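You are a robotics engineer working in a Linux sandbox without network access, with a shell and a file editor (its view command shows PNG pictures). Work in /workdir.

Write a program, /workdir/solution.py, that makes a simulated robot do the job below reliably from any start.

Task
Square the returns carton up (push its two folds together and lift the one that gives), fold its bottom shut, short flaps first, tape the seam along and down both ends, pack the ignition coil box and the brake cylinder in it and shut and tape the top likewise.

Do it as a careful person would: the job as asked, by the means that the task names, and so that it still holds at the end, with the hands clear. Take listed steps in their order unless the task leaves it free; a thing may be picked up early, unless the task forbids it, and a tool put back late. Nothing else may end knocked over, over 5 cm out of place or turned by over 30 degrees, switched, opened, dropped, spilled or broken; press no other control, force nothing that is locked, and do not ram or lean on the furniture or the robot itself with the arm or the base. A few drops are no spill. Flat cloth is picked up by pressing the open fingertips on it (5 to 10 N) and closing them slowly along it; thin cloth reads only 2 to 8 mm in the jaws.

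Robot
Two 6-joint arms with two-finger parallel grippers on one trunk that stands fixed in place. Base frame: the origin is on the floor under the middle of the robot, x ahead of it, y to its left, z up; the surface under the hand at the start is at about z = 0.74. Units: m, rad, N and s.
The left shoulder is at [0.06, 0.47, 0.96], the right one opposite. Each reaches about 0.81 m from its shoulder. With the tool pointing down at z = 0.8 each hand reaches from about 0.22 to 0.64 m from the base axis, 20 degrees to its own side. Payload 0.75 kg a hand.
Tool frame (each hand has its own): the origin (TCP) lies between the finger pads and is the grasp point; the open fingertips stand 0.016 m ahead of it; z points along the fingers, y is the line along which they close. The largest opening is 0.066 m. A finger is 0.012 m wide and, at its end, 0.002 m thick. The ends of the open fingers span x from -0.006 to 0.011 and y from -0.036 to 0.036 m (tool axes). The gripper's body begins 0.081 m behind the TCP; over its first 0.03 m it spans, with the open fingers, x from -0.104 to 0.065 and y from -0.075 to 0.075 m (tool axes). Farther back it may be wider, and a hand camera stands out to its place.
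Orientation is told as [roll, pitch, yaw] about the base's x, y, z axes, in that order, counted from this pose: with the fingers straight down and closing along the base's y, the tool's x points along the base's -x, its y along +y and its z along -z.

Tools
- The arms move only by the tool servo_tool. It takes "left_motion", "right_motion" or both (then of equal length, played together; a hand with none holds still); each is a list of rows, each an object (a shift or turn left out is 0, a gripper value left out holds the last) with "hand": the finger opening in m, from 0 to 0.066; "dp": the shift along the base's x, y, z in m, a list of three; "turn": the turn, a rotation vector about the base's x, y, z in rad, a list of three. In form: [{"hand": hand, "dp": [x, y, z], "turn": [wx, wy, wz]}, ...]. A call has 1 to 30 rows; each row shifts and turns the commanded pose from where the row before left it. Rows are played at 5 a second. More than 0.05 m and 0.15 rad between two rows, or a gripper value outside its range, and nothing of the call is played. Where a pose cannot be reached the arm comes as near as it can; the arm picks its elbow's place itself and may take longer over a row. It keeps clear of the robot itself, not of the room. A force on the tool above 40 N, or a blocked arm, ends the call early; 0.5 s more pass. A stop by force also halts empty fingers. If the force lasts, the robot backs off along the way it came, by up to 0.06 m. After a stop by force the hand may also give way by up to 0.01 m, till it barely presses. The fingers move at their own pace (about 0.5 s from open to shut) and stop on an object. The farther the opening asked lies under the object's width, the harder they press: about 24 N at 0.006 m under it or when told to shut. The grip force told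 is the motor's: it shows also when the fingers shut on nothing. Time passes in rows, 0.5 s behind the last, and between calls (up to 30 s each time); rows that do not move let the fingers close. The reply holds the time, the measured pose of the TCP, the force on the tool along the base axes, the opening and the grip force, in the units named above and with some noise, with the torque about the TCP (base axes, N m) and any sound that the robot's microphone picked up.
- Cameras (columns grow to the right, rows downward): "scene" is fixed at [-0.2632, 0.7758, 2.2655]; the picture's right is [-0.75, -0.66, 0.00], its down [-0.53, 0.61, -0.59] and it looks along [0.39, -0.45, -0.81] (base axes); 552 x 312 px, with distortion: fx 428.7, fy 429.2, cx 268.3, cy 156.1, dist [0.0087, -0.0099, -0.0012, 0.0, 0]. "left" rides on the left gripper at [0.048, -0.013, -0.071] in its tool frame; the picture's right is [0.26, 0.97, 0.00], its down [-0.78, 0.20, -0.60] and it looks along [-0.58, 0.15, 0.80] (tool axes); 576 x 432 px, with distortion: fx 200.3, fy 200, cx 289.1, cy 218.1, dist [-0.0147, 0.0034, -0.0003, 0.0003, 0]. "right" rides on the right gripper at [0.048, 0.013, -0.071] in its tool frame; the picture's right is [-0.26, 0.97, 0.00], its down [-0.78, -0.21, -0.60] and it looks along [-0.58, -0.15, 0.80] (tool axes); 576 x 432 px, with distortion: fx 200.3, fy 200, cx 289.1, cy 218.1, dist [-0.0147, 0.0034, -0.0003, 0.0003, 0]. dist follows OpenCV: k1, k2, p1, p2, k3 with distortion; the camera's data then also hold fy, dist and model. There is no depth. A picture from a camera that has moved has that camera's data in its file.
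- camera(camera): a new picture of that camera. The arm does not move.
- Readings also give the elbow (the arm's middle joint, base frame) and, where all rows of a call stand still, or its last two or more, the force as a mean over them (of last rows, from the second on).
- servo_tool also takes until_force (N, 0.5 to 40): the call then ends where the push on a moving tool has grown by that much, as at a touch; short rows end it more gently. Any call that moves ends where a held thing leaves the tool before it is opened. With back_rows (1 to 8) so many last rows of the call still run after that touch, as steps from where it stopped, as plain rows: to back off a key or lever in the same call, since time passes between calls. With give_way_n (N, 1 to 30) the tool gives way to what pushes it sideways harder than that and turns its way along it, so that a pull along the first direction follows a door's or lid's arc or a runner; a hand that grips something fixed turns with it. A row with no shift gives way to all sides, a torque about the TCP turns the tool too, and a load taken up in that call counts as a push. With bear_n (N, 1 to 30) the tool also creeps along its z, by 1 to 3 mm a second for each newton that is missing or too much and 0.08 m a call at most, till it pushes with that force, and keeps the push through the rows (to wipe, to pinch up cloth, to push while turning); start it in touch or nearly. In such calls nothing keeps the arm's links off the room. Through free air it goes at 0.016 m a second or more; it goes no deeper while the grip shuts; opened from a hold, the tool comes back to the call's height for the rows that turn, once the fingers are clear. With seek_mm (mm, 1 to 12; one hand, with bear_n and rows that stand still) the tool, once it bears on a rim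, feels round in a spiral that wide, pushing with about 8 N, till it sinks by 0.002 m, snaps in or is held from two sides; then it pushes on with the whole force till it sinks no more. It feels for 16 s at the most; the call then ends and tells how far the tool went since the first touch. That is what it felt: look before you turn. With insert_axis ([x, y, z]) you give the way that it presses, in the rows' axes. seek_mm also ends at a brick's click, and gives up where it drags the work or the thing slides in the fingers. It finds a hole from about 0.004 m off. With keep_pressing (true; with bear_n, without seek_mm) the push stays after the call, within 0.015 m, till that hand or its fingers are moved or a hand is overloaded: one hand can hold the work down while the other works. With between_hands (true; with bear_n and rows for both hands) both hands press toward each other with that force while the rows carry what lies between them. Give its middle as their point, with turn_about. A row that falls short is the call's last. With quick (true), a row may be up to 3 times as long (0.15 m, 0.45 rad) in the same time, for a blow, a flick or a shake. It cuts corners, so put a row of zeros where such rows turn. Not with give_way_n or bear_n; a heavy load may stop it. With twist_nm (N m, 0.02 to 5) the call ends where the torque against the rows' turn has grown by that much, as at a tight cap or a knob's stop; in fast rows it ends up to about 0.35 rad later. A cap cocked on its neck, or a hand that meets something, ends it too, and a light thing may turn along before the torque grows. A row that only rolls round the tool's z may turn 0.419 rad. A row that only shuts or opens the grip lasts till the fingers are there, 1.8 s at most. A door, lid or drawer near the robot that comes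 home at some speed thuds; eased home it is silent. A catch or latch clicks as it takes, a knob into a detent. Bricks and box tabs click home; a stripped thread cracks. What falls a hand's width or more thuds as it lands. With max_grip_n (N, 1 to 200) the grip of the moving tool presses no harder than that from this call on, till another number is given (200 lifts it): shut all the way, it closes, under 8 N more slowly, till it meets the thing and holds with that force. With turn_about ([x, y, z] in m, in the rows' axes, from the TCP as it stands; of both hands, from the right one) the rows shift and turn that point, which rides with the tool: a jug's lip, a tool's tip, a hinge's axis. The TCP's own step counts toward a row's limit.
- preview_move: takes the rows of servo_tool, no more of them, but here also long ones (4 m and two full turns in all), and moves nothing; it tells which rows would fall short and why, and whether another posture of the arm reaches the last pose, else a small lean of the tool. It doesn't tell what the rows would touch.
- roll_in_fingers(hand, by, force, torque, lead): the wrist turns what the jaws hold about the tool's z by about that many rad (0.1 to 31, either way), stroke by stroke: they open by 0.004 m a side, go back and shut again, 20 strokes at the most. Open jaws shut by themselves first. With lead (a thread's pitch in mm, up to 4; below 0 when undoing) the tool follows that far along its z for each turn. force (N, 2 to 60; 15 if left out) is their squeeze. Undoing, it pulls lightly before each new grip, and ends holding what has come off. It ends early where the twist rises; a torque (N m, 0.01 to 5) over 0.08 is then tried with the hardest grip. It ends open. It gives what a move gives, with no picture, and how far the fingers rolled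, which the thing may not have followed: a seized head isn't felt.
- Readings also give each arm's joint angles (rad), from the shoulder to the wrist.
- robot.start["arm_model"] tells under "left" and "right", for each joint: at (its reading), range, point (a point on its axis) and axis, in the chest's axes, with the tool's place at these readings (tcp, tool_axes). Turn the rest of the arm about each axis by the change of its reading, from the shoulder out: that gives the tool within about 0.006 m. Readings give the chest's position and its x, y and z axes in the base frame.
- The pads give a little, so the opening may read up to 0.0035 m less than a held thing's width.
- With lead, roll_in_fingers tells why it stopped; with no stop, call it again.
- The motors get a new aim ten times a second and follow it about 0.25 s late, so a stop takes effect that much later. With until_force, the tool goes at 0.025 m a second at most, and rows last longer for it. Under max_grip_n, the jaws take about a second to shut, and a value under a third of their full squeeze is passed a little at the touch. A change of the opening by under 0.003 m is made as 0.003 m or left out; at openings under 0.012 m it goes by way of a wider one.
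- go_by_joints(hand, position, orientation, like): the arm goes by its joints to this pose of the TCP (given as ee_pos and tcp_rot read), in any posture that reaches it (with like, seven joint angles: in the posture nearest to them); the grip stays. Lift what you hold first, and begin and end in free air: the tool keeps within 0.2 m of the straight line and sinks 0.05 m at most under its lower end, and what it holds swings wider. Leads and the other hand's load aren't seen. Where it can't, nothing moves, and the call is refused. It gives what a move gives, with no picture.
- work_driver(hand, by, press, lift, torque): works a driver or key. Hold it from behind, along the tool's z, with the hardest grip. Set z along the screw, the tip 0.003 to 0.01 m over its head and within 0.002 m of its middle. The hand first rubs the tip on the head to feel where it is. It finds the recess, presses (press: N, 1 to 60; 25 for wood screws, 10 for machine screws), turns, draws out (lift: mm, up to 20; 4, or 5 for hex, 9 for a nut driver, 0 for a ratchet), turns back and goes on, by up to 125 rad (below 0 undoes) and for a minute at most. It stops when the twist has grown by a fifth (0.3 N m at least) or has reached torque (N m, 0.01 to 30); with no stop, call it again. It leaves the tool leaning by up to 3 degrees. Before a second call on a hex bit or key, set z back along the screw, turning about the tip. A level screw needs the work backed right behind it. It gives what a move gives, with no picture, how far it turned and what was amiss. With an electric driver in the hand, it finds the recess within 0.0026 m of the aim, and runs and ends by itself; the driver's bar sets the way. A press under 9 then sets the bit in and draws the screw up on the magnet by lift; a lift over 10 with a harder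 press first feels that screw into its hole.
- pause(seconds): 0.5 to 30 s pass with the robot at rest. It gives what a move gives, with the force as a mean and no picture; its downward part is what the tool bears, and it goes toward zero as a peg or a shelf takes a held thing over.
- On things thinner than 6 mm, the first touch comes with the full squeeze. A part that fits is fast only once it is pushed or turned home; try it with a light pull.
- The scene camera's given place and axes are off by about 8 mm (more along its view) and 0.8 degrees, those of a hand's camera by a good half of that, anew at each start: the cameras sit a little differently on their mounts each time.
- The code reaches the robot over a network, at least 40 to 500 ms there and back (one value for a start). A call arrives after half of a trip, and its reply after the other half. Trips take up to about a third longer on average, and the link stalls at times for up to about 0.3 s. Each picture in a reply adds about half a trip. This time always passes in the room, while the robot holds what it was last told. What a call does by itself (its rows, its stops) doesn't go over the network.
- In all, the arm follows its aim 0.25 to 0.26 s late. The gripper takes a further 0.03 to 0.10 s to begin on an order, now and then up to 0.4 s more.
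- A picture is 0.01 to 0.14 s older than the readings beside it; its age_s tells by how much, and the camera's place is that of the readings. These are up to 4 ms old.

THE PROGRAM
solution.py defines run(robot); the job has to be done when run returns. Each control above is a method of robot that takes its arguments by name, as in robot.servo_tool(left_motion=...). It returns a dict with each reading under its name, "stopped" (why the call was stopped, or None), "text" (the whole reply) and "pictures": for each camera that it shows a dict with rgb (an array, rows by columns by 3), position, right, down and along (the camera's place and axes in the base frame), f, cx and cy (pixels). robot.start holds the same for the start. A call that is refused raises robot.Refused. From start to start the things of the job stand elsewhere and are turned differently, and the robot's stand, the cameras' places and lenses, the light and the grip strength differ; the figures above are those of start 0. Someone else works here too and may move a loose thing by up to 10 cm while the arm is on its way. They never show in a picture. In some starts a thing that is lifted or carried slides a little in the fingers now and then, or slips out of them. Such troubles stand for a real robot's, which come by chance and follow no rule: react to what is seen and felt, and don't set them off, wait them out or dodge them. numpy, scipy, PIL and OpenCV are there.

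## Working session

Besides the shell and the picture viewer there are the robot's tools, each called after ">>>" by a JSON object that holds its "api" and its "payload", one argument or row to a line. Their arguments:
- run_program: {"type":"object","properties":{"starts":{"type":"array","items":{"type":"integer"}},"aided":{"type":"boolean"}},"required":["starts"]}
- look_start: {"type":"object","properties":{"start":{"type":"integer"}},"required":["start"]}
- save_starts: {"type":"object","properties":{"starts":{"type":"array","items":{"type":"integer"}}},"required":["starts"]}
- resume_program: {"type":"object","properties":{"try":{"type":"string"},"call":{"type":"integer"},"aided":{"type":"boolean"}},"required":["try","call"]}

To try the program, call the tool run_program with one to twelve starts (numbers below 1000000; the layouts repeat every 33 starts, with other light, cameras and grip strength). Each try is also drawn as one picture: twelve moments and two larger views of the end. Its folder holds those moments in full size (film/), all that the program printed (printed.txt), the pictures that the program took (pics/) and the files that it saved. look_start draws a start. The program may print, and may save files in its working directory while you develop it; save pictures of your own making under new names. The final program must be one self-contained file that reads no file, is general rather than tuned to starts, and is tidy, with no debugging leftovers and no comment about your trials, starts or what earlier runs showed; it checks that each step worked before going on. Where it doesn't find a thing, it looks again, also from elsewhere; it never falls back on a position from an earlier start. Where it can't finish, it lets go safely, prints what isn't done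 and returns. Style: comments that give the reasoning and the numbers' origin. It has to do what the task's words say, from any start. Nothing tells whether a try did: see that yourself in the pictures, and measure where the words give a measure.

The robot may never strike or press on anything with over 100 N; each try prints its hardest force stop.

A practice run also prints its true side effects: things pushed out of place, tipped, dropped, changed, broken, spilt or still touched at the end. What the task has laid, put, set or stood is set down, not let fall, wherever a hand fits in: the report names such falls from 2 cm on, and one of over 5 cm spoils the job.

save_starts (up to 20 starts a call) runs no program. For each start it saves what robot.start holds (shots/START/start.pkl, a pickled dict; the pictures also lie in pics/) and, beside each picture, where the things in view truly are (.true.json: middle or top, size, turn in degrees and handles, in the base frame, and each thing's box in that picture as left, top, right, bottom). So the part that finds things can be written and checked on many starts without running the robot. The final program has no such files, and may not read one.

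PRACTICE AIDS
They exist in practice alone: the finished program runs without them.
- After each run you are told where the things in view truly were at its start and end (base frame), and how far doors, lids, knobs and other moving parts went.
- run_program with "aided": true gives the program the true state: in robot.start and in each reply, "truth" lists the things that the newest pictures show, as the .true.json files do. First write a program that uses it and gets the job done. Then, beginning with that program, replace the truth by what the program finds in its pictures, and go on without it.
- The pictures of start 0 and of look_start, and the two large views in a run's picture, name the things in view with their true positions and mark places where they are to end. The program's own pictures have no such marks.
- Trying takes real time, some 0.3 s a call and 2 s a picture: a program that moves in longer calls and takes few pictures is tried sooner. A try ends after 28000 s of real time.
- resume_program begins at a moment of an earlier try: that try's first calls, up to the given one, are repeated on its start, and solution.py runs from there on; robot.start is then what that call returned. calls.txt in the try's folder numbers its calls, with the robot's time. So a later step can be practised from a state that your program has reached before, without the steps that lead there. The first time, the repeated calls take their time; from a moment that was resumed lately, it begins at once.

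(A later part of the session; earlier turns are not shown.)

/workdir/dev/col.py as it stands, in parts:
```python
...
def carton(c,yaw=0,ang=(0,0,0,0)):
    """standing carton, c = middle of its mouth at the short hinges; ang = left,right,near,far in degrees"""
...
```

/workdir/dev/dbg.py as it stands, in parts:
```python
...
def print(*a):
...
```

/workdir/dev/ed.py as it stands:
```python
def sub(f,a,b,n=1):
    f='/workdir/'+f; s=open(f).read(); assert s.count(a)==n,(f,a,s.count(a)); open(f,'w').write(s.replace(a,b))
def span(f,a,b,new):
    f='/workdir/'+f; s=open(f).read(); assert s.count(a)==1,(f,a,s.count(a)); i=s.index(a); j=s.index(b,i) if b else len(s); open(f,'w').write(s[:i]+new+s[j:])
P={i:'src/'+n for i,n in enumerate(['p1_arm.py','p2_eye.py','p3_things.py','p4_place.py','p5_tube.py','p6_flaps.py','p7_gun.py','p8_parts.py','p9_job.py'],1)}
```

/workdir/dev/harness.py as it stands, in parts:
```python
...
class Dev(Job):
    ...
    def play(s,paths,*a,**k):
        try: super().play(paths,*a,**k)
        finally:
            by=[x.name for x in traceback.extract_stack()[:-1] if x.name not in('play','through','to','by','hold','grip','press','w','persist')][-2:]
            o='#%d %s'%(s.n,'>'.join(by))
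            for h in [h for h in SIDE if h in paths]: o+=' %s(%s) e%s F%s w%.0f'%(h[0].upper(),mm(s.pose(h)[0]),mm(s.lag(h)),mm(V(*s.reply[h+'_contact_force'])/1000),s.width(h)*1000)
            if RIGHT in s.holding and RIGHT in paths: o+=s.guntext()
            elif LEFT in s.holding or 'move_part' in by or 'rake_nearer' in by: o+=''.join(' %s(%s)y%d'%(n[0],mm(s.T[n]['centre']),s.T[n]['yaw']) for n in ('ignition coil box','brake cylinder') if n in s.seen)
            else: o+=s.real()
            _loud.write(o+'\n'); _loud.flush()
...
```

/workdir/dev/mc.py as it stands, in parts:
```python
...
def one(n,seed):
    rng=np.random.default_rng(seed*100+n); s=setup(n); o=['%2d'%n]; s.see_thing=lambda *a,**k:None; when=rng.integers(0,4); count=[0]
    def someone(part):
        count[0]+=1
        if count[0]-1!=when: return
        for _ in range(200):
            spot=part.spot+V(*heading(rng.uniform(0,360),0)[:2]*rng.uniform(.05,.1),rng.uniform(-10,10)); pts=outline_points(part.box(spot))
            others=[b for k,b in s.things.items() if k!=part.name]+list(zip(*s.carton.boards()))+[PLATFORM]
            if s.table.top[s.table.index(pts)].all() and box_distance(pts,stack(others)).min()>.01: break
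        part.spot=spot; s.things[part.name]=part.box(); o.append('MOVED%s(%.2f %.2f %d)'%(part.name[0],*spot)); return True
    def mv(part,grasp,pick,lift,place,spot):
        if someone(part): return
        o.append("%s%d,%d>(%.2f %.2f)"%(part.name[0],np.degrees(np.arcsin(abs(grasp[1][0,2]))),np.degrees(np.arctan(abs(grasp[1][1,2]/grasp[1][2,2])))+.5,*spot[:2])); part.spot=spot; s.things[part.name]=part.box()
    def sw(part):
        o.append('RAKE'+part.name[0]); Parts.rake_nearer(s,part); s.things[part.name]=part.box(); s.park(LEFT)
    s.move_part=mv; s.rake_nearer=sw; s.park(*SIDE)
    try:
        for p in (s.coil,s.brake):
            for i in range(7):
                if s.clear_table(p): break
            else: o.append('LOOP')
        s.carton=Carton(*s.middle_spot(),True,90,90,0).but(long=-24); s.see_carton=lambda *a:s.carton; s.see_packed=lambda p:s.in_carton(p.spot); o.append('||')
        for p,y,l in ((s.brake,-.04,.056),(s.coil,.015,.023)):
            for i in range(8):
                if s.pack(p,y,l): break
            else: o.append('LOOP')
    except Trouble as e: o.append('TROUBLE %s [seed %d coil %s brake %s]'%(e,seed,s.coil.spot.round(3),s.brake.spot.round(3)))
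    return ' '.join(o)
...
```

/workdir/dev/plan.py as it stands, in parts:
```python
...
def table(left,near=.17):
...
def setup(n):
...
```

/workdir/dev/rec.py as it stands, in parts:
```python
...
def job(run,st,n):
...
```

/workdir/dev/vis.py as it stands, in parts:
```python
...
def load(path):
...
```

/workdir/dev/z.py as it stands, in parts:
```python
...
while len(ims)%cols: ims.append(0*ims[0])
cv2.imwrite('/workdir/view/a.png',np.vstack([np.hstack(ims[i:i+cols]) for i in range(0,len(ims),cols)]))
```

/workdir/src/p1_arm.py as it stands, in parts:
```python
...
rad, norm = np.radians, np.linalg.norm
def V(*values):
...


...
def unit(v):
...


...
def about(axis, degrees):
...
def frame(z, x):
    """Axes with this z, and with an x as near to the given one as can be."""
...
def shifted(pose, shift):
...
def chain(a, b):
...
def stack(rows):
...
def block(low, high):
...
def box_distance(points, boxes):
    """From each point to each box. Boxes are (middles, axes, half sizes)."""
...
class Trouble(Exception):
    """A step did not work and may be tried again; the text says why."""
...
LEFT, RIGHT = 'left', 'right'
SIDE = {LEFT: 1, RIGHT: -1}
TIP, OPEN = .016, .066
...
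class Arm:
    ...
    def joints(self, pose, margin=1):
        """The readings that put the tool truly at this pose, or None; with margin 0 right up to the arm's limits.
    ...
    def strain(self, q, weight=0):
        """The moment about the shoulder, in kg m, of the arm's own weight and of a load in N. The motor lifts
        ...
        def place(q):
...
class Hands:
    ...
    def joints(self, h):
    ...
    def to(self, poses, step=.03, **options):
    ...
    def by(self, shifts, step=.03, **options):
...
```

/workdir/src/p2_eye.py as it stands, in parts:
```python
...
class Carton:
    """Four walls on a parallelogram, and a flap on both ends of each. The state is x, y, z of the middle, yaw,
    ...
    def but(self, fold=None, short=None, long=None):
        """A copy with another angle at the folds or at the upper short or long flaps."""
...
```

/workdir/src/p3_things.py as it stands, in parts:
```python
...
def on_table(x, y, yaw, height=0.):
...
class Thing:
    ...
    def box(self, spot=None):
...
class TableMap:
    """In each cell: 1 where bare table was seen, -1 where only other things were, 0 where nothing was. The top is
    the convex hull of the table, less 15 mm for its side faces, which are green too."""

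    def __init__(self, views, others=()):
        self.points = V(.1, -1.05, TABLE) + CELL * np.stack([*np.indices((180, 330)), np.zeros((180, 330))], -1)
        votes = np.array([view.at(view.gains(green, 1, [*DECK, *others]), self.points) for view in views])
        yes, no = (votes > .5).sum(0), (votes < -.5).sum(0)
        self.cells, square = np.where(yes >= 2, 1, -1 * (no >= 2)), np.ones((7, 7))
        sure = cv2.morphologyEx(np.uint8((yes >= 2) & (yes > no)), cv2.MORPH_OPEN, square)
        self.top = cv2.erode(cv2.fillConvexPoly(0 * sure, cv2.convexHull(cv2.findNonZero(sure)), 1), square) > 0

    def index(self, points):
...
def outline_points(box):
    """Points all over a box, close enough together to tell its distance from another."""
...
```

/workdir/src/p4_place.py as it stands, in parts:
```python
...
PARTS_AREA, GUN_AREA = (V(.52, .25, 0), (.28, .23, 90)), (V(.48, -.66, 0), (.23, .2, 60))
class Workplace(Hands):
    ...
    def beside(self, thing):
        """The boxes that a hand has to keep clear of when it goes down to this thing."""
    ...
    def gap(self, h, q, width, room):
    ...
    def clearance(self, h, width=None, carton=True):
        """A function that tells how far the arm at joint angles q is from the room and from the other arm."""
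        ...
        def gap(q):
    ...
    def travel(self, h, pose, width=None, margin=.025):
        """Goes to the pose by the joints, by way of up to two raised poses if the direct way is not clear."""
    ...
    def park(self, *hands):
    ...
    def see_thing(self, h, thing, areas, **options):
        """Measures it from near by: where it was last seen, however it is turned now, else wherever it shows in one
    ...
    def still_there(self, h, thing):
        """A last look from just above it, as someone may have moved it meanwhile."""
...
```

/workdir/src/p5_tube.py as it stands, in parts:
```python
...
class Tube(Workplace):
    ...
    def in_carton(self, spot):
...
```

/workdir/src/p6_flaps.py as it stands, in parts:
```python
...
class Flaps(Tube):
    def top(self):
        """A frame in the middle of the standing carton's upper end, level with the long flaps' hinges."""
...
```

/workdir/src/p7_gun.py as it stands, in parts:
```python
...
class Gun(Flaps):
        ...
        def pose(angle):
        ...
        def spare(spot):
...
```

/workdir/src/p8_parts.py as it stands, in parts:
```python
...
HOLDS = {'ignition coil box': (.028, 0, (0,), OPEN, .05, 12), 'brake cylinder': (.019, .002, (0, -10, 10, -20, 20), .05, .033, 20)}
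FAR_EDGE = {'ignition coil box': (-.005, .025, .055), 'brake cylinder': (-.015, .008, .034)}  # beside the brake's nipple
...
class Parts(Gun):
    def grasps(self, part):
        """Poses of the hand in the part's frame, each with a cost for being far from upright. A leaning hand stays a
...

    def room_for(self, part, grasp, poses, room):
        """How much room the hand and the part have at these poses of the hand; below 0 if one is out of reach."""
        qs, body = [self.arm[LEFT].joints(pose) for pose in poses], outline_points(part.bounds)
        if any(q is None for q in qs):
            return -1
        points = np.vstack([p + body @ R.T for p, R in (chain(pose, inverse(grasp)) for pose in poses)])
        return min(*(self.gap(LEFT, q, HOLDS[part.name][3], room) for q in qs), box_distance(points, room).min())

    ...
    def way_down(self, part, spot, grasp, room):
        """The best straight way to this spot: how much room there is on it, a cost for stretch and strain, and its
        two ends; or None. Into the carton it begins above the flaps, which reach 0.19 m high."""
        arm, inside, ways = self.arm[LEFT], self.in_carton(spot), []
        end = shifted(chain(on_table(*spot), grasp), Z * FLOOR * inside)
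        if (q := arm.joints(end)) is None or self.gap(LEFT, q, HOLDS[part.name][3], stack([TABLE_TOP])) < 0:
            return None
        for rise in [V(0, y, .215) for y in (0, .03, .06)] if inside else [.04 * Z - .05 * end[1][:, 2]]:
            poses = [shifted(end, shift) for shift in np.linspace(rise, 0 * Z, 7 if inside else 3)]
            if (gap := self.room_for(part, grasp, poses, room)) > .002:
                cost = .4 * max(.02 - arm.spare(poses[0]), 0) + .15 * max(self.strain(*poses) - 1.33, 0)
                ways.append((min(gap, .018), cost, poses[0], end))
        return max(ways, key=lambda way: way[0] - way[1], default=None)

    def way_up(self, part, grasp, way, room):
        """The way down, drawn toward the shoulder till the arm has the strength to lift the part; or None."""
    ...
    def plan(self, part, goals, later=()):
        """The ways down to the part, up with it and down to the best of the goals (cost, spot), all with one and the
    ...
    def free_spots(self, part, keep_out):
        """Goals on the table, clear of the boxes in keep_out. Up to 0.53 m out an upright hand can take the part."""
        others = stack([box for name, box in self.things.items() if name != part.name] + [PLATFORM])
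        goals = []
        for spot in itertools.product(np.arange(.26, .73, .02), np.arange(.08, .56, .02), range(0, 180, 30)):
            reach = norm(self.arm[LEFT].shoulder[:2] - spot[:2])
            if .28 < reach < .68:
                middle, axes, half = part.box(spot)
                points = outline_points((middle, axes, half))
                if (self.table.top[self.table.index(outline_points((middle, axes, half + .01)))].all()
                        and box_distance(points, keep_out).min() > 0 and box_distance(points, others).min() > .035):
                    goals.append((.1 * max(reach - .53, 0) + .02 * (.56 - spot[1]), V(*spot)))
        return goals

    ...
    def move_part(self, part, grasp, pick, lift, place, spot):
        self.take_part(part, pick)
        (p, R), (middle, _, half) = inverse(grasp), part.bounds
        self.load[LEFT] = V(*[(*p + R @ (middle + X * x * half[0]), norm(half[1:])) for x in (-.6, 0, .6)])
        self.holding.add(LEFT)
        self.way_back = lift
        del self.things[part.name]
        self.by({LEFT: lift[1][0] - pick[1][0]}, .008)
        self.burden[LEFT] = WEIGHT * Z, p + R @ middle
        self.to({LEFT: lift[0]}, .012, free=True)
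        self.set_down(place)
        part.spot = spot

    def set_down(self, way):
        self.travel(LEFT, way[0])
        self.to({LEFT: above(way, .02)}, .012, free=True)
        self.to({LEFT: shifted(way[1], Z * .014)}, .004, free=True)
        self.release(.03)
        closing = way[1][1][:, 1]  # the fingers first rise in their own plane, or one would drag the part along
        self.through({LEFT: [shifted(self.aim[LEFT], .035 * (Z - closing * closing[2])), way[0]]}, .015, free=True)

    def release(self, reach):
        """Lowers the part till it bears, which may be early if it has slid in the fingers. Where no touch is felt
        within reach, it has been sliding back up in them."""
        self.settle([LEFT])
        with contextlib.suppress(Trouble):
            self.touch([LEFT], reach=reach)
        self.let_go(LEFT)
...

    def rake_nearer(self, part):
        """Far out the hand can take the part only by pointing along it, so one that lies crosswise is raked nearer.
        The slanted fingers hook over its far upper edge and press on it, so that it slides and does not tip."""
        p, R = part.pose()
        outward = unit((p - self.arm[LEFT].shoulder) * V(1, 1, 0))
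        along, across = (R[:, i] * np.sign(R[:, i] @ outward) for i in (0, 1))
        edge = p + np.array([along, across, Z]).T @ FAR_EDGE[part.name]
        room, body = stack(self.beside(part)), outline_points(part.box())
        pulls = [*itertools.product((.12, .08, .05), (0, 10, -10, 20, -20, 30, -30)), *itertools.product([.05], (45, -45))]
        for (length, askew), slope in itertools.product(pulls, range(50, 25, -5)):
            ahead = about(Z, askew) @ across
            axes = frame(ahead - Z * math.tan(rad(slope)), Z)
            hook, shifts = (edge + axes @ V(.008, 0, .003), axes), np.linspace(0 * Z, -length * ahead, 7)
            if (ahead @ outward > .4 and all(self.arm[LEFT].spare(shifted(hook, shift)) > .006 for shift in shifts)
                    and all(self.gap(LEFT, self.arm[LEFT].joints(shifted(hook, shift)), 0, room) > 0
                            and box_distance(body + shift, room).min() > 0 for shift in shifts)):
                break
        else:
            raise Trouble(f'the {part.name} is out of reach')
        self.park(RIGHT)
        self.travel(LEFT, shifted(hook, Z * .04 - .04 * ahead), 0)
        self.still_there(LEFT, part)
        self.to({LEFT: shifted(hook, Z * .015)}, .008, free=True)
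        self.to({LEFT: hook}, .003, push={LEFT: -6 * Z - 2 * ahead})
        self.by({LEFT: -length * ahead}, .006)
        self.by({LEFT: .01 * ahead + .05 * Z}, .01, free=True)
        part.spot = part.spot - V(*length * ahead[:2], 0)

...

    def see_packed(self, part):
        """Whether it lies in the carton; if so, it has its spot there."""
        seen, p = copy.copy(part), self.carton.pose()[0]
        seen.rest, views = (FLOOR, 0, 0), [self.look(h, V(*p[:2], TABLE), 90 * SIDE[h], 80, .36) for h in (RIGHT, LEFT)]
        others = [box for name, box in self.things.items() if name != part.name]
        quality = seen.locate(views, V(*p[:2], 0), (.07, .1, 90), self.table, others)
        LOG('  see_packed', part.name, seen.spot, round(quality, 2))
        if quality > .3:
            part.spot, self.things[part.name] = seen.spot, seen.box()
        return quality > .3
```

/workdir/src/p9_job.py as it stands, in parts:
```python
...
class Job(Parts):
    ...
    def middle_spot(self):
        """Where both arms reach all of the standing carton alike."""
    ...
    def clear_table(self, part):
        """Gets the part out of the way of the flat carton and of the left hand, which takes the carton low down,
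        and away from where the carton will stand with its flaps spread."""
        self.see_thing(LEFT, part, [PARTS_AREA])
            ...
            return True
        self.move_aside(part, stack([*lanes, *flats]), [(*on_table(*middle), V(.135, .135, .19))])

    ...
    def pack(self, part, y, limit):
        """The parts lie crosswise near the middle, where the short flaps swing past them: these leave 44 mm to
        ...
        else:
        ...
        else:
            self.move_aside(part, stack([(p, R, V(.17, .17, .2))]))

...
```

```bash
cd /workdir/dev; cat > e.py <<'EOF'
from ed import *
sub(P[8],"goals.append((.1 * max(reach - .53, 0) + .02 * (.56 - spot[1]), V(*spot)))","goals.append((.1 * max(reach - .53, 0) + .02 * abs(spot[1] - .36), V(*spot)))")
sub(P[8],'''        self.to({LEFT: lift[0]}, .012, free=True)
        self.set_down(place)
        part.spot = spot
''','''        self.to({LEFT: lift[0]}, .012, free=True)
        if self.in_carton(spot):
            self.carry_low(spot)
        self.set_down(place)
        part.spot = spot

    def carry_low(self, spot):
        """Goes toward the spot without rising, as far as there is room, so that the part is never high up near the
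        table's edge."""
        arm, gap, (p, R) = self.arm[LEFT], self.clearance(LEFT), self.aim[LEFT]

        def clear(pose):
            return arm.spare(pose) > .015 and gap(arm.joints(pose)) > .035 and self.strain(pose) < 1.34

        way = [(p + share * V(*spot[:2] - p[:2], 0), R) for share in np.arange(.1, 1, .05)]
        if way := list(itertools.takewhile(clear, way)):
            self.to({LEFT: way[-1]}, .025, free=True)
''')
span(P[8],"    def rake_nearer(self, part):","    def see_packed(",'''    def way_to_rake(self, part):
        """Far out the hand can take the part only by pointing along it, so one that lies crosswise is raked nearer.
        Gives the pose that hooks the slanted fingers over its far upper edge, and the pull; or None."""
        (p, R), arm = part.pose(), self.arm[LEFT]
        outward = unit((p - arm.shoulder) * V(1, 1, 0))
        along, across = (R[:, i] * np.sign(R[:, i] @ outward) for i in (0, 1))
        edge = p + np.array([along, across, Z]).T @ FAR_EDGE[part.name]
        room, body = stack(self.beside(part)), outline_points(part.box())
        pulls = [*itertools.product((.12, .08, .05), (0, 10, -10, 20, -20, 30, -30)), *itertools.product([.05], (45, -45))]
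        for (length, askew), slope in itertools.product(pulls, range(50, 25, -5)):
            ahead = about(Z, askew) @ across
            axes = frame(ahead - Z * math.tan(rad(slope)), Z)
            hook, shifts = (edge + axes @ V(.008, 0, .003), axes), np.linspace(0 * Z, -length * ahead, 7)
            if (ahead @ outward > .4 and all(arm.spare(shifted(hook, shift)) > .006 for shift in shifts)
                    and all(self.gap(LEFT, arm.joints(shifted(hook, shift)), 0, room) > 0
                            and box_distance(body + shift, room).min() > 0 for shift in shifts)):
                return hook, shifts[-1]

    def rake(self, part, hook, pull):
        """The fingers press on the part, so that it slides and does not tip."""
        ahead = -unit(pull)
        self.park(RIGHT)
        self.travel(LEFT, shifted(hook, Z * .04 - .04 * ahead), 0)
        self.still_there(LEFT, part)
        self.to({LEFT: shifted(hook, Z * .015)}, .008, free=True)
        self.to({LEFT: hook}, .003, push={LEFT: -6 * Z - 2 * ahead})
        self.by({LEFT: pull}, .006)
        self.by({LEFT: .01 * ahead + .05 * Z}, .01, free=True)
        part.spot = part.spot + V(*pull[:2], 0)

    def move_aside(self, part, keep_out, later=()):
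        """Moves or rakes the part to a better place. If the other one lies close by and in the way, that goes first."""
        other = self.coil if part is self.brake else self.brake
        for thing in (part, other):
            if plan := self.plan(thing, self.free_spots(thing, keep_out), later):
                return self.move_part(thing, *plan)
            if way := self.way_to_rake(thing):
                return self.rake(thing, *way)
            if thing is other or other.spot is None or self.in_carton(other.spot) or norm((other.spot - part.spot)[:2]) > .2:
                raise Trouble(f'the {part.name} is out of reach')
            self.see_thing(LEFT, other, [PARTS_AREA])

''')
EOF
python3 e.py; grep -n "def in_carton" -A8 ../src/*.py
sed -i 's/def sw(part):/def sw(part,*a):/; s/Parts.rake_nearer(s,part)/Parts.rake(s,part,*a)/; s/s.rake_nearer=sw/s.rake=sw/' plan.py mc.py; sed -i "s/'rake_nearer' in by/'rake' in by or 'carry_low' in by/" harness.py; cat fake.py | head -60
time python3 mc.py 0 6 > /tmp/mc.txt 2>&1; grep -c . /tmp/mc.txt; grep -E 'TROUBLE|LOOP|Error' /tmp/mc.txt | cut -c1-260
```

```text
../src/p5_tube.py:46:    def in_carton(self, spot):
../src/p5_tube.py-47-        p, R = self.carton.pose()
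../src/p5_tube.py-48-        return self.carton.standing and (abs((spot[:2] - p[:2]) @ R[:2, :2]) < V(SHORT, LONG) / 2).all()
../src/p5_tube.py-49-
../src/p5_tube.py-50-    def flat_spot(self):
../src/p5_tube.py-51-        """Where to square the carton: 0.345 m ahead lets its flaps rise clear of the deck, and 0.175 m to the
../src/p5_tube.py-52-        right leaves the left side of the table to the parts. It is shifted where the leaflet or the gun is near."""
../src/p5_tube.py-53-        room, plate = stack([PLATFORM, self.things['leaflet'], self.things[self.gun.name]]), self.things['plate']
../src/p5_tube.py-54-        beside = stack([(*plate[:2], plate[2] + V(-.01, 0, .1)), self.things[self.gun.name]])
"""Kinematic stand-in for the robot: checks code paths and reach offline."""
from env import *
class Fake:
    def __init__(s,n=0):
        s.start=start(n); s.q={h:np.delete(s.start[h+'_joint angles'],2) for h in SIDE}; s.arm={h:Arm(h) for h in SIDE}
        s.cmd={h:s.arm[h].told(s.q[h]-s.arm[h].give(s.q[h])[0]) for h in SIDE}; s.w={h:.066 for h in SIDE}; s.t=0; s.calls=0
    def reply(s):
        r={'stopped':None,'text':'','t':s.t}; s.calls+=1
        for h in SIDE: r[h+'_joint angles']=np.insert(s.q[h],2,0); r[h+'_width']=s.w[h]; r[h+'_contact_force']=r[h+'_torque']=[0,0,0]
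        return r
    def servo_tool(s,**kw):
        for h in SIDE:
            for row in kw.get(h+'_motion',[]):
                s.cmd[h]=s.cmd[h][0]+row['dp'],turn(row['turn'])@s.cmd[h][1]; s.w[h]=row.get('hand',s.w[h]); s.t+=.2
            q=s.arm[h].joints(s.cmd[h])
            if q is not None: s.q[h]=q+s.arm[h].give(q)[0]
        return s.reply()
    def camera(s,camera):
        r=s.reply(); r['pictures']={camera:s.start['pictures'][camera]}; return r

198
26 i0,0>(0.50 0.20) || b29,0>(0.28 0.24) b0,10>(0.32 -0.04) MOVEDi(0.47 0.11 96) TROUBLE the ignition coil box is out of reach [seed 2 coil [ 0.471  0.107 96.591] brake [ 0.322 -0.04   0.   ]]
30 b29,10>(0.64 0.22) || b14,10>(0.35 -0.04) MOVEDi(0.45 0.14 -57) TROUBLE the ignition coil box is out of reach [seed 2 coil [  0.454   0.143 -57.139] brake [ 0.348 -0.04   0.   ]]
15 b0,0>(0.50 0.24) || b0,10>(0.32 -0.04) MOVEDi(0.77 0.19 1) TROUBLE the ignition coil box is out of reach [seed 3 coil [0.77  0.185 1.778] brake [ 0.322 -0.04   0.   ]]
real	4m25.936s
user	8m38.232s
sys	0m0.415s
```

```bash
cd /workdir/dev; cat > t_q.py <<'EOF'
from rec import *
s=job(106,61,473); s.see_thing=lambda *a,**k:None; s.see_carton=lambda *a:s.carton; s.see_packed=lambda p:s.in_carton(p.spot)
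s.brake.spot=V(.5445,.2397,-114.8); s.things[s.brake.name]=s.brake.box()
w=[.05]; s.width=lambda h:w[0] if h==LEFT else 0
tp=s.take_part
def take(part,way): w[0]=HOLDS[part.name][4]; tp(part,way)
s.take_part=take
mp=s.move_part
def mv(part,*a): mp(part,*a); s.things[part.name]=part.box()
s.move_part=mv
cl=s.carry_low
def low(spot): a=s.aim[LEFT][0]; cl(spot); print('low',a.round(3),s.aim[LEFT][0].round(3))
s.carry_low=low
for p,y,l in ((s.brake,-.041,.05),(s.coil,.009,.016)):
    for i in range(5):
        if s.pack(p,y,l): break
        print(p.name,s.brake.spot,s.coil.spot)
EOF
python3 t_q.py 2>&1 | tail -20
cat > t_r.py <<'EOF'
from plan import *
for n in range(33):
    s=setup(n); s.see_thing=lambda *a,**k:None; o=['%2d'%n]
    w=[.05]; s.width=lambda h:w[0] if h==LEFT else 0
    def wrap(s):
        tp,mp,cl,tr,pl,rk=s.take_part,s.move_part,s.carry_low,s.travel,s.play,s.rake
        def take(part,way): w[0]=HOLDS[part.name][4]; tp(part,way)
        def mv(part,*a): mp(part,*a); s.things[part.name]=part.box(); w[0]=0; s.park(LEFT)
        def rake(part,*a): rk(part,*a); s.things[part.name]=part.box(); s.park(LEFT)
        def low(spot): a=s.aim[LEFT][0]; cl(spot); o.append('low(%.2f %.2f %.2f)>(%.2f %.2f)'%(*a,*s.aim[LEFT][0][:2]))
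        def play(paths,*a,**k):
            if LEFT in s.holding and sys._getframe(1).f_code.co_name=='travel' and s.carton.standing:
                ps=np.array([p[0] for p in paths[LEFT]]); hi=ps[ps[:,2]>.91]
                if len(hi): o.append('hi y%.2f z%.2f n%d'%(hi[:,1].max(),hi[:,2].max(),len(ps)))
            return pl(paths,*a,**k)
        s.take_part,s.move_part,s.carry_low,s.play,s.rake=take,mv,low,play,rake
    wrap(s); s.park(*SIDE)
    try:
        for p in (s.coil,s.brake):
            for i in range(3):
                if s.clear_table(p): break
        s.carton=Carton(*s.middle_spot(),True,90,90,0).but(long=-24); s.see_carton=lambda *a:s.carton; s.see_packed=lambda p:s.in_carton(p.spot)
        for p,y,l in ((s.brake,-.041,.05),(s.coil,.009,.016)):
            for i in range(4):
                if s.pack(p,y,l): break
    except Trouble as e: o.append('TROUBLE %s'%e)
    print(*o,'edge',json.load(open('edges.json'))[str(n)],flush=True)
EOF
python3 t_r.py 2>&1 | cut -c1-220
```

```text
brake cylinder [   0.5445    0.2397 -114.8   ] [  0.4277   0.233  -30.8742]
  plan brake cylinder [   0.5445    0.2397 -114.8   ] None
  plan brake cylinder [   0.5445    0.2397 -114.8   ] None
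  plan ignition coil box [  0.4277   0.233  -30.8742] [  0.66   0.22 150.  ] -0.0197 [-0.5   0.   -0.87] [1.28 1.28 1.38]
brake cylinder [   0.5445    0.2397 -114.8   ] [  0.66   0.22 150.  ]
  plan ignition coil box [  0.66   0.22 150.  ] None
  plan ignition coil box [  0.66   0.22 150.  ] [  0.64   0.18 150.  ] -0.0159 [-0.5   0.   -0.87] [1.38 1.38 1.38]
ignition coil box [   0.5445    0.2397 -114.8   ] [  0.64   0.18 150.  ]
  plan ignition coil box [  0.64   0.18 150.  ] None
  plan ignition coil box [  0.64   0.18 150.  ] [  0.64   0.18 150.  ] -0.0151 [-0.5   0.   -0.87] [1.38 1.38 1.38]
ignition coil box [   0.5445    0.2397 -114.8   ] [  0.64   0.18 150.  ]
  plan ignition coil box [  0.64   0.18 150.  ] None
  plan ignition coil box [  0.64   0.18 150.  ] [  0.64   0.18 150.  ] -0.0151 [-0.5   0.   -0.87] [1.38 1.38 1.38]
ignition coil box [   0.5445    0.2397 -114.8   ] [  0.64   0.18 150.  ]
  plan ignition coil box [  0.64   0.18 150.  ] None
  plan ignition coil box [  0.64   0.18 150.  ] [  0.64   0.18 150.  ] -0.0151 [-0.5   0.   -0.87] [1.38 1.38 1.38]
ignition coil box [   0.5445    0.2397 -114.8   ] [  0.64   0.18 150.  ]
  plan ignition coil box [  0.64   0.18 150.  ] None
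  plan ignition coil box [  0.64   0.18 150.  ] [  0.64   0.18 150.  ] -0.0151 [-0.5   0.   -0.87] [1.38 1.38 1.38]
ignition coil box [   0.5445    0.2397 -114.8   ] [  0.64   0.18 150.  ]
 0 low(0.34 0.39 0.86)>(0.33 0.22) hi y0.22 z1.05 n12 low(0.52 0.36 0.87)>(0.44 0.22) hi y0.22 z1.01 n12 edge 0.44
 1 low(0.50 0.37 0.86)>(0.43 0.21) hi y0.21 z1.00 n12 low(0.54 0.19 0.87)>(0.54 0.19) hi y0.31 z1.00 n39 edge 0.42
 2 low(0.61 0.21 0.86)>(0.58 0.19) hi y0.19 z1.05 n33 low(0.48 0.26 0.87)>(0.46 0.22) hi y0.22 z1.01 n18 edge 0.34
 3 low(0.50 0.27 0.86)>(0.46 0.21) hi y0.21 z0.99 n12 low(0.60 0.26 0.87)>(0.55 0.21) hi y0.32 z1.06 n39 edge 0.31
 4 low(0.47 0.28 0.86)>(0.45 0.23) hi y0.23 z1.00 n18 low(0.60 0.26 0.87)>(0.53 0.19) hi y0.21 z1.06 n24 edge 0.36
 5 low(0.61 0.25 0.86)>(0.61 0.25) hi y0.25 z0.99 n16 low(0.55 0.17 0.87)>(0.55 0.17) hi y0.18 z1.13 n23 edge 0.27
 6 low(0.42 0.36 0.86)>(0.39 0.26) hi y0.26 z1.00 n33 low(0.59 0.38 0.87)>(0.48 0.22) hi y0.22 z1.01 n15 edge 0.5
 7 low(0.50 0.23 0.86)>(0.48 0.20) hi y0.20 z0.99 n13 low(0.52 0.32 0.87)>(0.47 0.23) hi y0.23 z1.01 n12 edge 0.38
 8 low(0.51 0.16 0.86)>(0.51 0.16) hi y0.16 z0.99 n18 low(0.52 0.28 0.87)>(0.49 0.23) hi y0.23 z1.01 n12 edge 0.33
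 9 low(0.52 0.16 0.86)>(0.52 0.16) hi y0.28 z0.99 n37 low(0.28 0.28 0.87)>(0.28 0.28) hi y0.24 z1.01 n13 edge 0.34
10 low(0.62 0.30 0.86)>(0.62 0.30) hi y0.30 z1.05 n28 low(0.50 0.33 0.87)>(0.45 0.22) hi y0.22 z1.01 n28 edge 0.38
11 low(0.54 0.33 0.86)>(0.47 0.20) hi y0.20 z1.00 n12 low(0.57 0.21 0.87)>(0.54 0.18) hi y0.20 z1.12 n24 edge 0.38
12 low(0.50 0.23 0.86)>(0.48 0.20) hi y0.20 z0.99 n13 low(0.52 0.32 0.87)>(0.47 0.23) hi y0.23 z1.01 n12 edge 0.38
13 low(0.50 0.25 0.86)>(0.47 0.21) hi y0.21 z0.99 n13 low(0.52 0.34 0.87)>(0.45 0.22) hi y0.22 z1.01 n12 edge 0.4
14 low(0.49 0.23 0.86)>(0.49 0.23) hi y0.23 z1.00 n17 low(0.54 0.24 0.87)>(0.53 0.22) hi y0.22 z1.00 n35 edge 0.3
15 low(0.50 0.25 0.86)>(0.47 0.21) hi y0.21 z0.99 n13 low(0.44 0.24 0.87)>(0.44 0.24) hi y0.24 z1.01 n12 edge 0.29
16 low(0.53 0.18 0.86)>(0.53 0.18) hi y0.18 z0.99 n18 low(0.58 0.30 0.87)>(0.51 0.21) hi y0.21 z1.00 n12 edge 0.36
17 low(0.50 0.35 0.86)>(0.44 0.21) hi y0.21 z1.00 n12 hi y0.27 z0.98 n35 low(0.32 0.34 0.87)>(0.33 0.22) hi y0.22 z1.01 n12 edge 0.4
18 low(0.45 0.35 0.86)>(0.41 0.24) hi y0.24 z1.00 n21 low(0.59 0.28 0.87)>(0.50 0.19) hi y0.19 z1.00 n19 edge 0.5
19 low(0.52 0.21 0.86)>(0.50 0.19) hi y0.19 z0.99 n13 low(0.52 0.30 0.87)>(0.48 0.23) hi y0.23 z1.01 n12 edge 0.37
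20 low(0.50 0.25 0.86)>(0.47 0.21) hi y0.21 z0.99 n13 low(0.52 0.34 0.87)>(0.45 0.22) hi y0.22 z1.01 n12 edge 0.4
21 hi y0.26 z0.96 n18 low(0.28 0.23 0.86)>(0.28 0.20) hi y0.21 z1.05 n13 low(0.50 0.19 0.87)>(0.50 0.19) hi y0.19 z1.00 n11 edge 0.27
22 low(0.50 0.35 0.86)>(0.44 0.21) hi y0.21 z1.00 n12 low(0.59 0.26 0.87)>(0.52 0.18) hi y0.20 z1.06 n19 edge 0.4
23 low(0.49 0.36 0.86)>(0.45 0.24) hi y0.24 z1.00 n18 low(0.57 0.27 0.87)>(0.52 0.21) hi y0.33 z1.01 n19 edge 0.46
24 low(0.47 0.36 0.86)>(0.42 0.24) hi y0.24 z1.00 n18 low(0.34 0.41 0.87)>(0.34 0.23) hi y0.23 z1.01 n34 edge 0.49
25 low(0.64 0.31 0.86)>(0.64 0.31) hi y0.31 z1.05 n20 low(0.55 0.21 0.87)>(0.53 0.19) hi y0.31 z1.01 n38 edge 0.36
26 low(0.28 0.25 0.86)>(0.29 0.21) hi y0.21 z1.05 n13 low(0.50 0.20 0.87)>(0.50 0.20) hi y0.20 z1.01 n18 edge 0.29
27 low(0.57 0.19 0.86)>(0.57 0.19) hi y0.19 z0.99 n16 low(0.60 0.28 0.87)>(0.51 0.19) hi y0.31 z1.01 n18 edge 0.4
28 low(0.47 0.22 0.86)>(0.47 0.22) hi y0.22 z0.99 n18 low(0.60 0.22 0.87)>(0.55 0.18) hi y0.19 z1.06 n27 edge 0.29
29 low(0.48 0.17 0.86)>(0.48 0.17) hi y0.29 z1.08 n26 low(0.57 0.24 0.87)>(0.53 0.19) hi y0.19 z1.00 n12 edge 0.36
30 low(0.59 0.25 0.86)>(0.59 0.25) hi y0.25 z0.99 n16 low(0.54 0.17 0.87)>(0.54 0.17) hi y0.18 z1.13 n21 edge 0.28
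31 low(0.50 0.29 0.86)>(0.46 0.21) hi y0.21 z1.00 n12 low(0.55 0.16 0.87)>(0.55 0.16) hi y0.17 z1.19 n38 edge 0.34
32 low(0.50 0.18 0.86)>(0.50 0.18) hi y0.30 z1.00 n17 low(0.52 0.26 0.87)>(0.49 0.21) hi y0.21 z1.00 n12 edge 0.32
```

```bash
cd /workdir/dev; python3 t_q.py 2>&1 | head -22
```

```text
  plan brake cylinder [   0.5445    0.2397 -114.8   ] None
  plan brake cylinder [   0.5445    0.2397 -114.8   ] None
  plan ignition coil box [  0.6159   0.2131 -30.8742] None
brake cylinder [   0.5445    0.2397 -114.8   ] [  0.5675   0.2009 -30.8742]
  plan brake cylinder [   0.5445    0.2397 -114.8   ] None
  plan brake cylinder [   0.5445    0.2397 -114.8   ] None
  plan ignition coil box [  0.5675   0.2009 -30.8742] None
brake cylinder [   0.5445    0.2397 -114.8   ] [  0.519    0.1887 -30.8742]
  plan brake cylinder [   0.5445    0.2397 -114.8   ] None
  plan brake cylinder [   0.5445    0.2397 -114.8   ] None
  plan ignition coil box [  0.519    0.1887 -30.8742] None
brake cylinder [   0.5445    0.2397 -114.8   ] [  0.5208   0.3087 -30.8742]
  plan brake cylinder [   0.5445    0.2397 -114.8   ] None
  plan brake cylinder [   0.5445    0.2397 -114.8   ] None
  plan ignition coil box [  0.5208   0.3087 -30.8742] None
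brake cylinder [   0.5445    0.2397 -114.8   ] [  0.4277   0.233  -30.8742]
  plan brake cylinder [   0.5445    0.2397 -114.8   ] None
  plan brake cylinder [   0.5445    0.2397 -114.8   ] None
  plan ignition coil box [  0.4277   0.233  -30.8742] [  0.66   0.22 150.  ] -0.0197 [-0.5   0.   -0.87] [1.28 1.28 1.38]
brake cylinder [   0.5445    0.2397 -114.8   ] [  0.66   0.22 150.  ]
  plan ignition coil box [  0.66   0.22 150.  ] None
  plan ignition coil box [  0.66   0.22 150.  ] [  0.64   0.18 150.  ] -0.0159 [-0.5   0.   -0.87] [1.38 1.38 1.38]
```

```bash
cd /workdir/dev; cat > e.py <<'EOF'
from ed import *
sub(P[8],'''    def room_for(self, part, grasp, poses, room):
        """How much room the hand and the part have at these poses of the hand; below 0 if one is out of reach."""''','''    def room_for(self, part, grasp, poses, room, slack=0):
        """How much room the hand and the part have at these poses of the hand; below 0 if one is out of reach. The
        part may brush other things by the slack."""''')
sub(P[8],"for q in qs), box_distance(points, room).min())","for q in qs), box_distance(points, room).min() + slack)")
sub(P[8],"if (gap := self.room_for(part, grasp, poses, room)) > .002:","if (gap := self.room_for(part, grasp, poses, room, .01 * (spot is part.spot and not inside))) > .002:")
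sub(P[8],'''                    and all(self.gap(LEFT, arm.joints(shifted(hook, shift)), 0, room) > 0
                            and box_distance(body + shift, room).min() > 0 for shift in shifts)):''','''                    and all(self.gap(LEFT, arm.joints(shifted(hook, shift)), 0, room) > 0 for shift in shifts)
                    and all(box_distance(body + shift, room).min() > 0 for shift in shifts[1:])
                    and self.table.top[self.table.index(p + shifts[-1])]):''')
sub(P[8],"room, body = stack(self.beside(part)), outline_points(part.box())","room, body = stack(self.beside(part)), outline_points((*part.box()[:2], part.bounds[2] * V(1, 1, .5)))")
sub(P[8],'''            self.see_thing(LEFT, other, [PARTS_AREA])
''','''            self.see_thing(LEFT, other, [PARTS_AREA])
            keep_out = [*keep_out, (*part.pose(), V(.09, .09, .1))]
''')
sub(P[8],"self.plan(thing, self.free_spots(thing, keep_out), later)","self.plan(thing, self.free_spots(thing, stack(keep_out)), later)")
sub(P[9],"self.move_aside(part, stack([*lanes, *flats]), [","self.move_aside(part, [*lanes, *flats], [")
sub(P[9],"self.move_aside(part, stack([(p, R, V(.17, .17, .2))]))","self.move_aside(part, [(p, R, V(.17, .17, .2)), block((max(part.spot[0], .56), -1, 0), (1, 1, 1))])")
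EOF
python3 e.py; python3 t_q.py 2>&1 | head -22; (python3 plan.py 2>&1 | grep -E 'TROUBLE|SWING|Error' | cut -c1-200)
```

```text
  plan brake cylinder [   0.5445    0.2397 -114.8   ] None
  plan brake cylinder [   0.5445    0.2397 -114.8   ] None
  plan ignition coil box [  0.6159   0.2131 -30.8742] None
Traceback (most recent call last):
  File "/workdir/dev/t_q.py", line 16, in <module>
    if s.pack(p,y,l): break
       ~~~~~~^^^^^^^
  File "/workdir/src/p9_job.py", line 111, in pack
    self.move_aside(part, [(p, R, V(.17, .17, .2)), block((max(part.spot[0], .56), -1, 0), (1, 1, 1))])
    ~~~~~~~~~~~~~~~^^^^^^^^^^^^^^^^^^^^^^^^^^^^^^^^^^^^^^^^^^^^^^^^^^^^^^^^^^^^^^^^^^^^^^^^^^^^^^^^^^^^
  File "/workdir/src/p8_parts.py", line 213, in move_aside
    raise Trouble(f'the {part.name} is out of reach')
env.Trouble: the brake cylinder is out of reach
 3 b0,0~1.02>(0.50 0.26) || b0,10~1.14>(0.32 -0.04) SWINGi i14,0~1.38>(0.32 0.01) 2s
14 || b0,10~1.15>(0.35 -0.04) SWINGi i0,0~1.28>(0.35 0.01) 1s
23 b0,0~0.84>(0.50 0.36) || b0,10~1.03>(0.35 -0.04) SWINGi i0,0~1.41>(0.35 0.01) 3s
27 || b0,10~1.37>(0.32 -0.04) SWINGi i0,0~1.36>(0.32 0.01) 1s
32 i0,0~1.19>(0.52 0.26) || SWINGb b0,10~1.24>(0.32 -0.04) i0,0~1.21>(0.32 0.01) 2s
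```

```bash
cd /workdir/dev; cat > t_s.py <<'EOF'
from rec import *
s=job(106,61,473); s.brake.spot=V(.5445,.2397,-114.8); s.things[s.brake.name]=s.brake.box()
p,R=s.carton.pose(); keep=[(p,R,V(.17,.17,.2)),block((.56,-1,0),(1,1,1)),(*s.brake.pose(),V(.09,.09,.1))]
part=s.coil; now=stack(s.beside(part)); print('goals',len(s.free_spots(part,stack(keep))),len(s.free_spots(part,stack(keep[:2]))), 'edge', s.table.points[60,:,1][s.table.top[60]].max())
print('apart',box_distance(outline_points((*part.box()[:2],part.bounds[2]*V(1,1,.5))),stack([s.brake.box()])).min())
for cost,g in s.grasps(part):
    end=chain(on_table(*part.spot),g); q=s.arm[LEFT].joints(end)
    if q is None: continue
    pick=s.way_down(part,part.spot,g,now); print(np.round(end[1][:,2],2),'gap %.3f'%s.gap(LEFT,q,OPEN,now),'strain %.2f'%s.strain(end),pick and round(pick[0],3),pick and bool(s.way_up(part,g,pick[2:],now)))
EOF
python3 t_s.py
```

```text
goals 0 0 edge 0.26
apart -0.00032411935863075475
[ 0.22 -0.13 -0.97] gap 0.029 strain 1.38 0.008 True
[ 0.43 -0.26 -0.87] gap 0.019 strain 1.29 0.006 True
[ 0.73 -0.44 -0.53] gap -0.007 strain 1.19 None None
[ 0.22 -0.13 -0.97] gap 0.029 strain 1.38 0.008 True
[ 0.43 -0.26 -0.87] gap 0.019 strain 1.29 0.006 True
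[ 0.73 -0.44 -0.53] gap -0.007 strain 1.19 None None
```

```bash
cd /workdir/dev; cat >> t_s.py <<'EOF'
for i in range(20,130,15): print(round(s.table.points[i,0,0],2), s.table.top[i].any() and s.table.points[i,:,1][s.table.top[i]].max().round(3), (s.table.cells[i]==1).any() and s.table.points[i,:,1][s.table.cells[i]==1].max().round(3))
for spot in ((.3,.2,0),(.3,.22,0),(.36,.22,0)):
    b=part.box(spot); pts=outline_points(b); print(spot,s.table.top[s.table.index(outline_points((b[0],b[1],b[2]+.01)))].all(),box_distance(pts,stack(keep)).min(0).round(3))
EOF
python3 t_s.py | tail -12
```

```text
[ 0.73 -0.44 -0.53] gap -0.007 strain 1.19 None None
0.2 False False
0.28 0.165 0.19
0.35 0.225 0.295
0.43 0.28 0.295
0.5 0.285 0.295
0.58 0.285 0.31
0.65 0.285 0.3
0.72 0.285 0.295
(0.3, 0.2, 0) False [-0.007  0.205  0.07 ]
(0.3, 0.22, 0) False [0.013 0.205 0.07 ]
(0.36, 0.22, 0) False [0.017 0.145 0.01 ]
```

```bash
cd /workdir/dev; cat > t_t.py <<'EOF'
from env import *
import glob,pickle
ims=[]; seen=set()
for d in sorted(glob.glob('/workdir/runs/10[1-6]_start*'))[::-1]:
    n=int(d.split('start')[1])%33; f=sorted(glob.glob(d+'/mark_square_up_*.pkl'))
    if n in seen or not f: continue
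    seen.add(n); cells,top=pickle.load(open(f[0],'rb'))['cells']
    r=cv2.minAreaRect(cv2.findNonZero(np.uint8(top))); im=np.zeros((*cells.shape,3),np.uint8); im[cells==1]=(0,140,0); im[cells==-1]=(0,0,120); im[top>0,0]=150
    cv2.polylines(im,[np.int32(cv2.boxPoints(r))],True,(255,255,255),1); im=im[::-1,::-1].copy(); cv2.putText(im,'%d %.0f'%(n,(r[2]+45)%90-45),(3,14),0,.5,(255,255,0),1); ims.append((n,im))
ims=[i for _,i in sorted(ims,key=lambda t:t[0])]; ims+=[0*ims[0]]*(-len(ims)%5)
cv2.imwrite('/workdir/view/a.png',np.vstack([np.hstack(ims[i:i+5]) for i in range(0,len(ims),5)]))
EOF
python3 t_t.py
```

```text
(no output)
```

View /workdir/view/a.png

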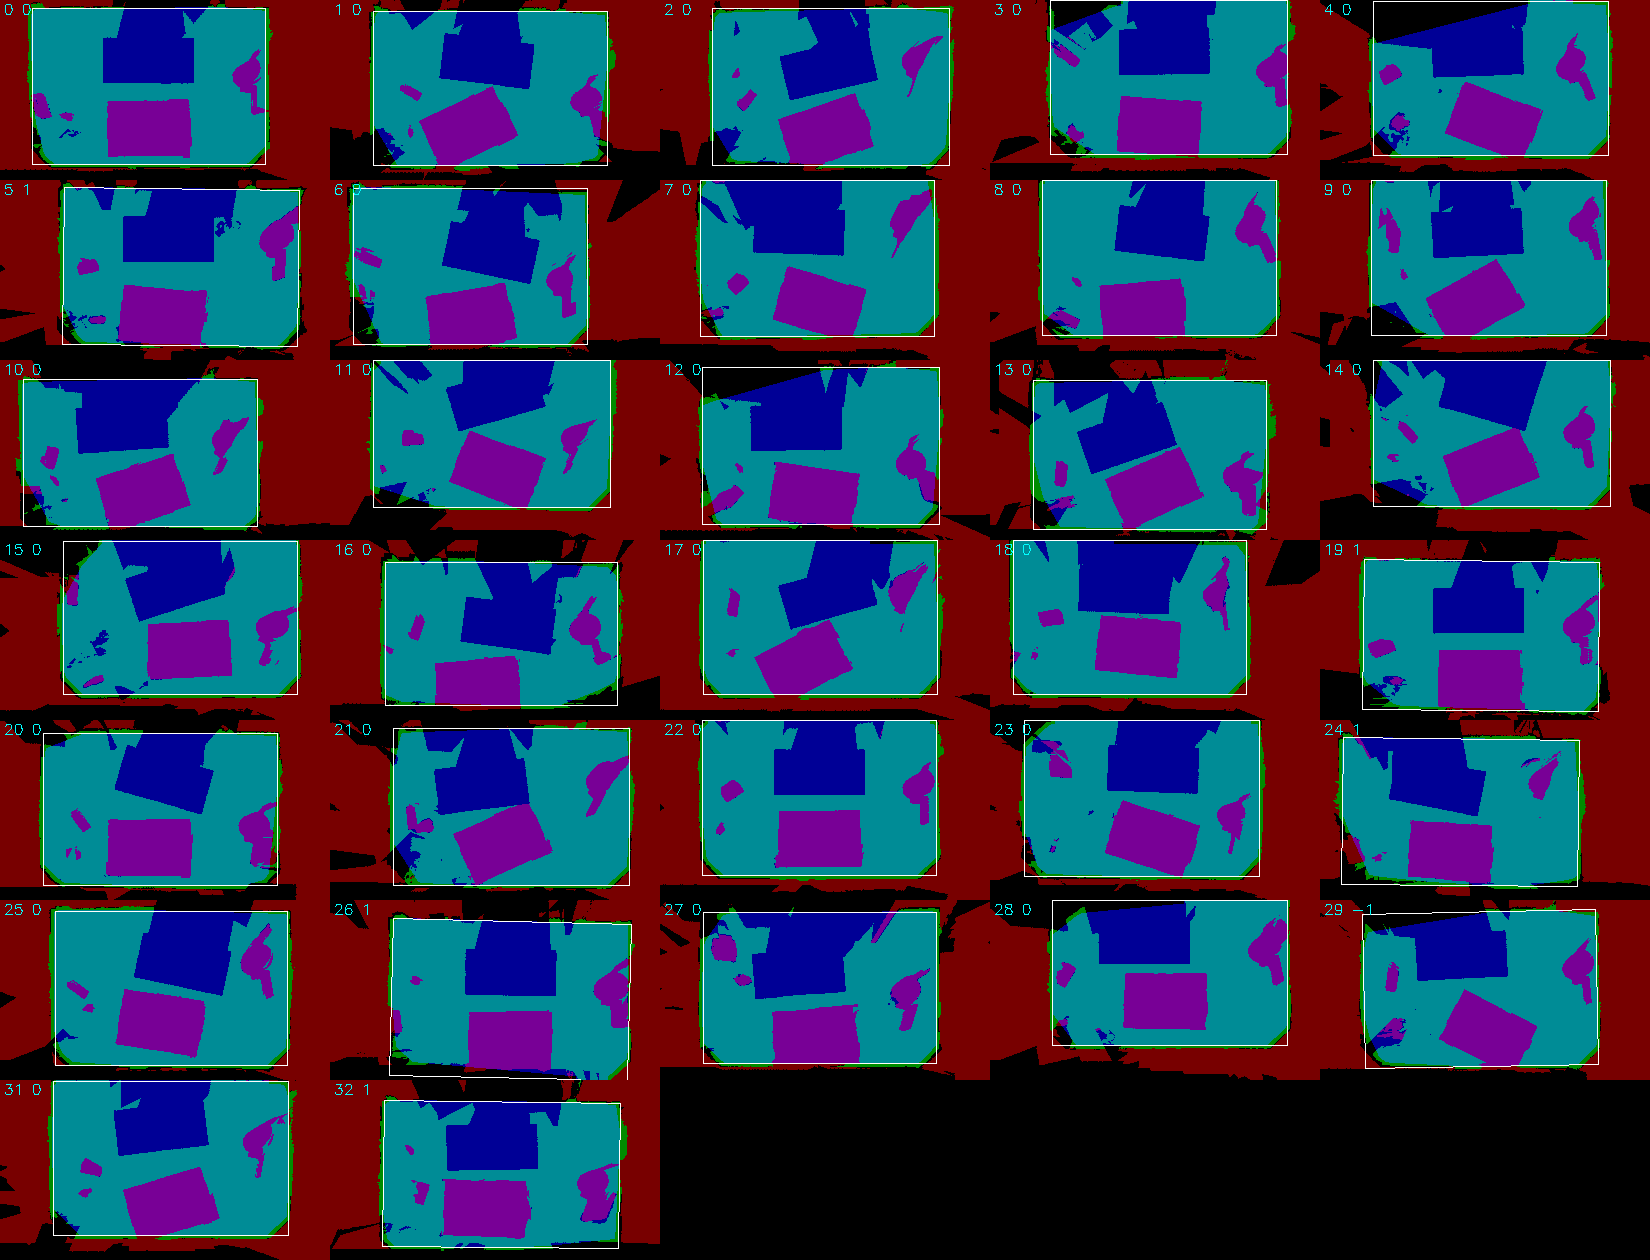

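```bash
cd /workdir/dev; cat > e.py <<'EOF'
from ed import *
sub(P[3],'''The top is
    the convex hull of the table, less 15 mm for its side faces, which are green too."""''','''The top is
    the rectangle round the table, less 20 mm for its side faces, which are green too."""''')
sub(P[3],'''        self.top = cv2.erode(cv2.fillConvexPoly(0 * sure, cv2.convexHull(cv2.findNonZero(sure)), 1), square) > 0
''','''        middle, size, angle = cv2.minAreaRect(cv2.findNonZero(sure))
        self.top = cv2.fillConvexPoly(0 * sure, np.int32(cv2.boxPoints((middle, V(*size) - 8, angle)).round()), 1) > 0
''')
EOF
python3 e.py; cat > t_u.py <<'EOF'
from env import *
import glob,pickle,json
E=json.load(open('edges.json')); seen={}
for d in sorted(glob.glob('/workdir/runs/10[1-6]_start*'))[::-1]:
    n=int(d.split('start')[1])%33; f=sorted(glob.glob(d+'/mark_square_up_*.pkl'))
    if not f: continue
    cells,top=pickle.load(open(f[0],'rb'))['cells']; top=top>0
    hull=cv2.dilate(np.uint8(top),np.ones((7,7)))
    middle,size,angle=cv2.minAreaRect(cv2.findNonZero(hull)); new=cv2.fillConvexPoly(0*hull,np.int32(cv2.boxPoints((middle,V(*size)-8,angle)).round()),1)>0
    near=lambda t:.1+.005*(t[:,130:230].mean(1)>.5).argmax(); left=lambda t,i:-1.05+.005*np.nonzero(t[i])[0].max()
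    seen.setdefault(n,[]).append('%.3f>%.3f L%.3f>%.3f'%(near(top),near(new),left(top,80),left(new,80)))
for n in sorted(seen): print(n,E[str(n)],*seen[n][:2],sep=' | ')
EOF
python3 t_u.py
```

```text
0 | 0.44 | 0.175>0.180 L0.430>0.435
1 | 0.42 | 0.170>0.175 L0.380>0.375
2 | 0.34 | 0.180>0.175 L0.330>0.330
3 | 0.31 | 0.225>0.230 L0.285>0.290
4 | 0.36 | 0.225>0.225 L0.335>0.330
5 | 0.27 | 0.180>0.180 L0.280>0.280 | 0.175>0.175 L0.280>0.275
6 | 0.5 | 0.175>0.180 L0.480>0.480
7 | 0.38 | 0.225>0.220 L0.390>0.390
8 | 0.33 | 0.220>0.225 L0.330>0.330
9 | 0.34 | 0.225>0.225 L0.340>0.335 | 0.225>0.230 L0.340>0.335
10 | 0.38 | 0.165>0.170 L0.485>0.480
11 | 0.38 | 0.265>0.265 L0.380>0.375
12 | 0.38 | 0.175>0.180 L0.380>0.380
13 | 0.4 | 0.155>0.155 L0.375>0.375
14 | 0.3 | 0.270>0.270 L0.325>0.325
15 | 0.29 | 0.225>0.230 L0.285>0.280
16 | 0.36 | 0.180>0.175 L0.325>0.320 | 0.180>0.175 L0.325>0.320
17 | 0.4 | 0.225>0.230 L0.380>0.375
18 | 0.5 | 0.225>0.230 L0.480>0.475
19 | 0.37 | 0.160>0.155 L0.380>0.380
20 | 0.4 | 0.175>0.175 L0.380>0.375
21 | 0.27 | 0.170>0.175 L0.280>0.275
22 | 0.4 | 0.220>0.225 L0.380>0.380 | 0.220>0.225 L0.380>0.380
23 | 0.46 | 0.220>0.220 L0.425>0.420
24 | 0.49 | 0.180>0.175 L0.470>0.485
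25 | 0.36 | 0.170>0.175 L0.325>0.320 | 0.170>0.175 L0.330>0.325
26 | 0.29 | 0.160>0.135 L0.285>0.285
27 | 0.4 | 0.180>0.185 L0.385>0.380 | 0.180>0.180 L0.385>0.380
28 | 0.29 | 0.270>0.275 L0.285>0.280 | 0.270>0.275 L0.290>0.285
29 | 0.36 | 0.170>0.175 L0.380>0.375 | 0.175>0.180 L0.380>0.375
31 | 0.34 | 0.220>0.225 L0.330>0.330 | 0.220>0.225 L0.330>0.330
32 | 0.32 | 0.165>0.170 L0.330>0.325 | 0.165>0.165 L0.330>0.325
```

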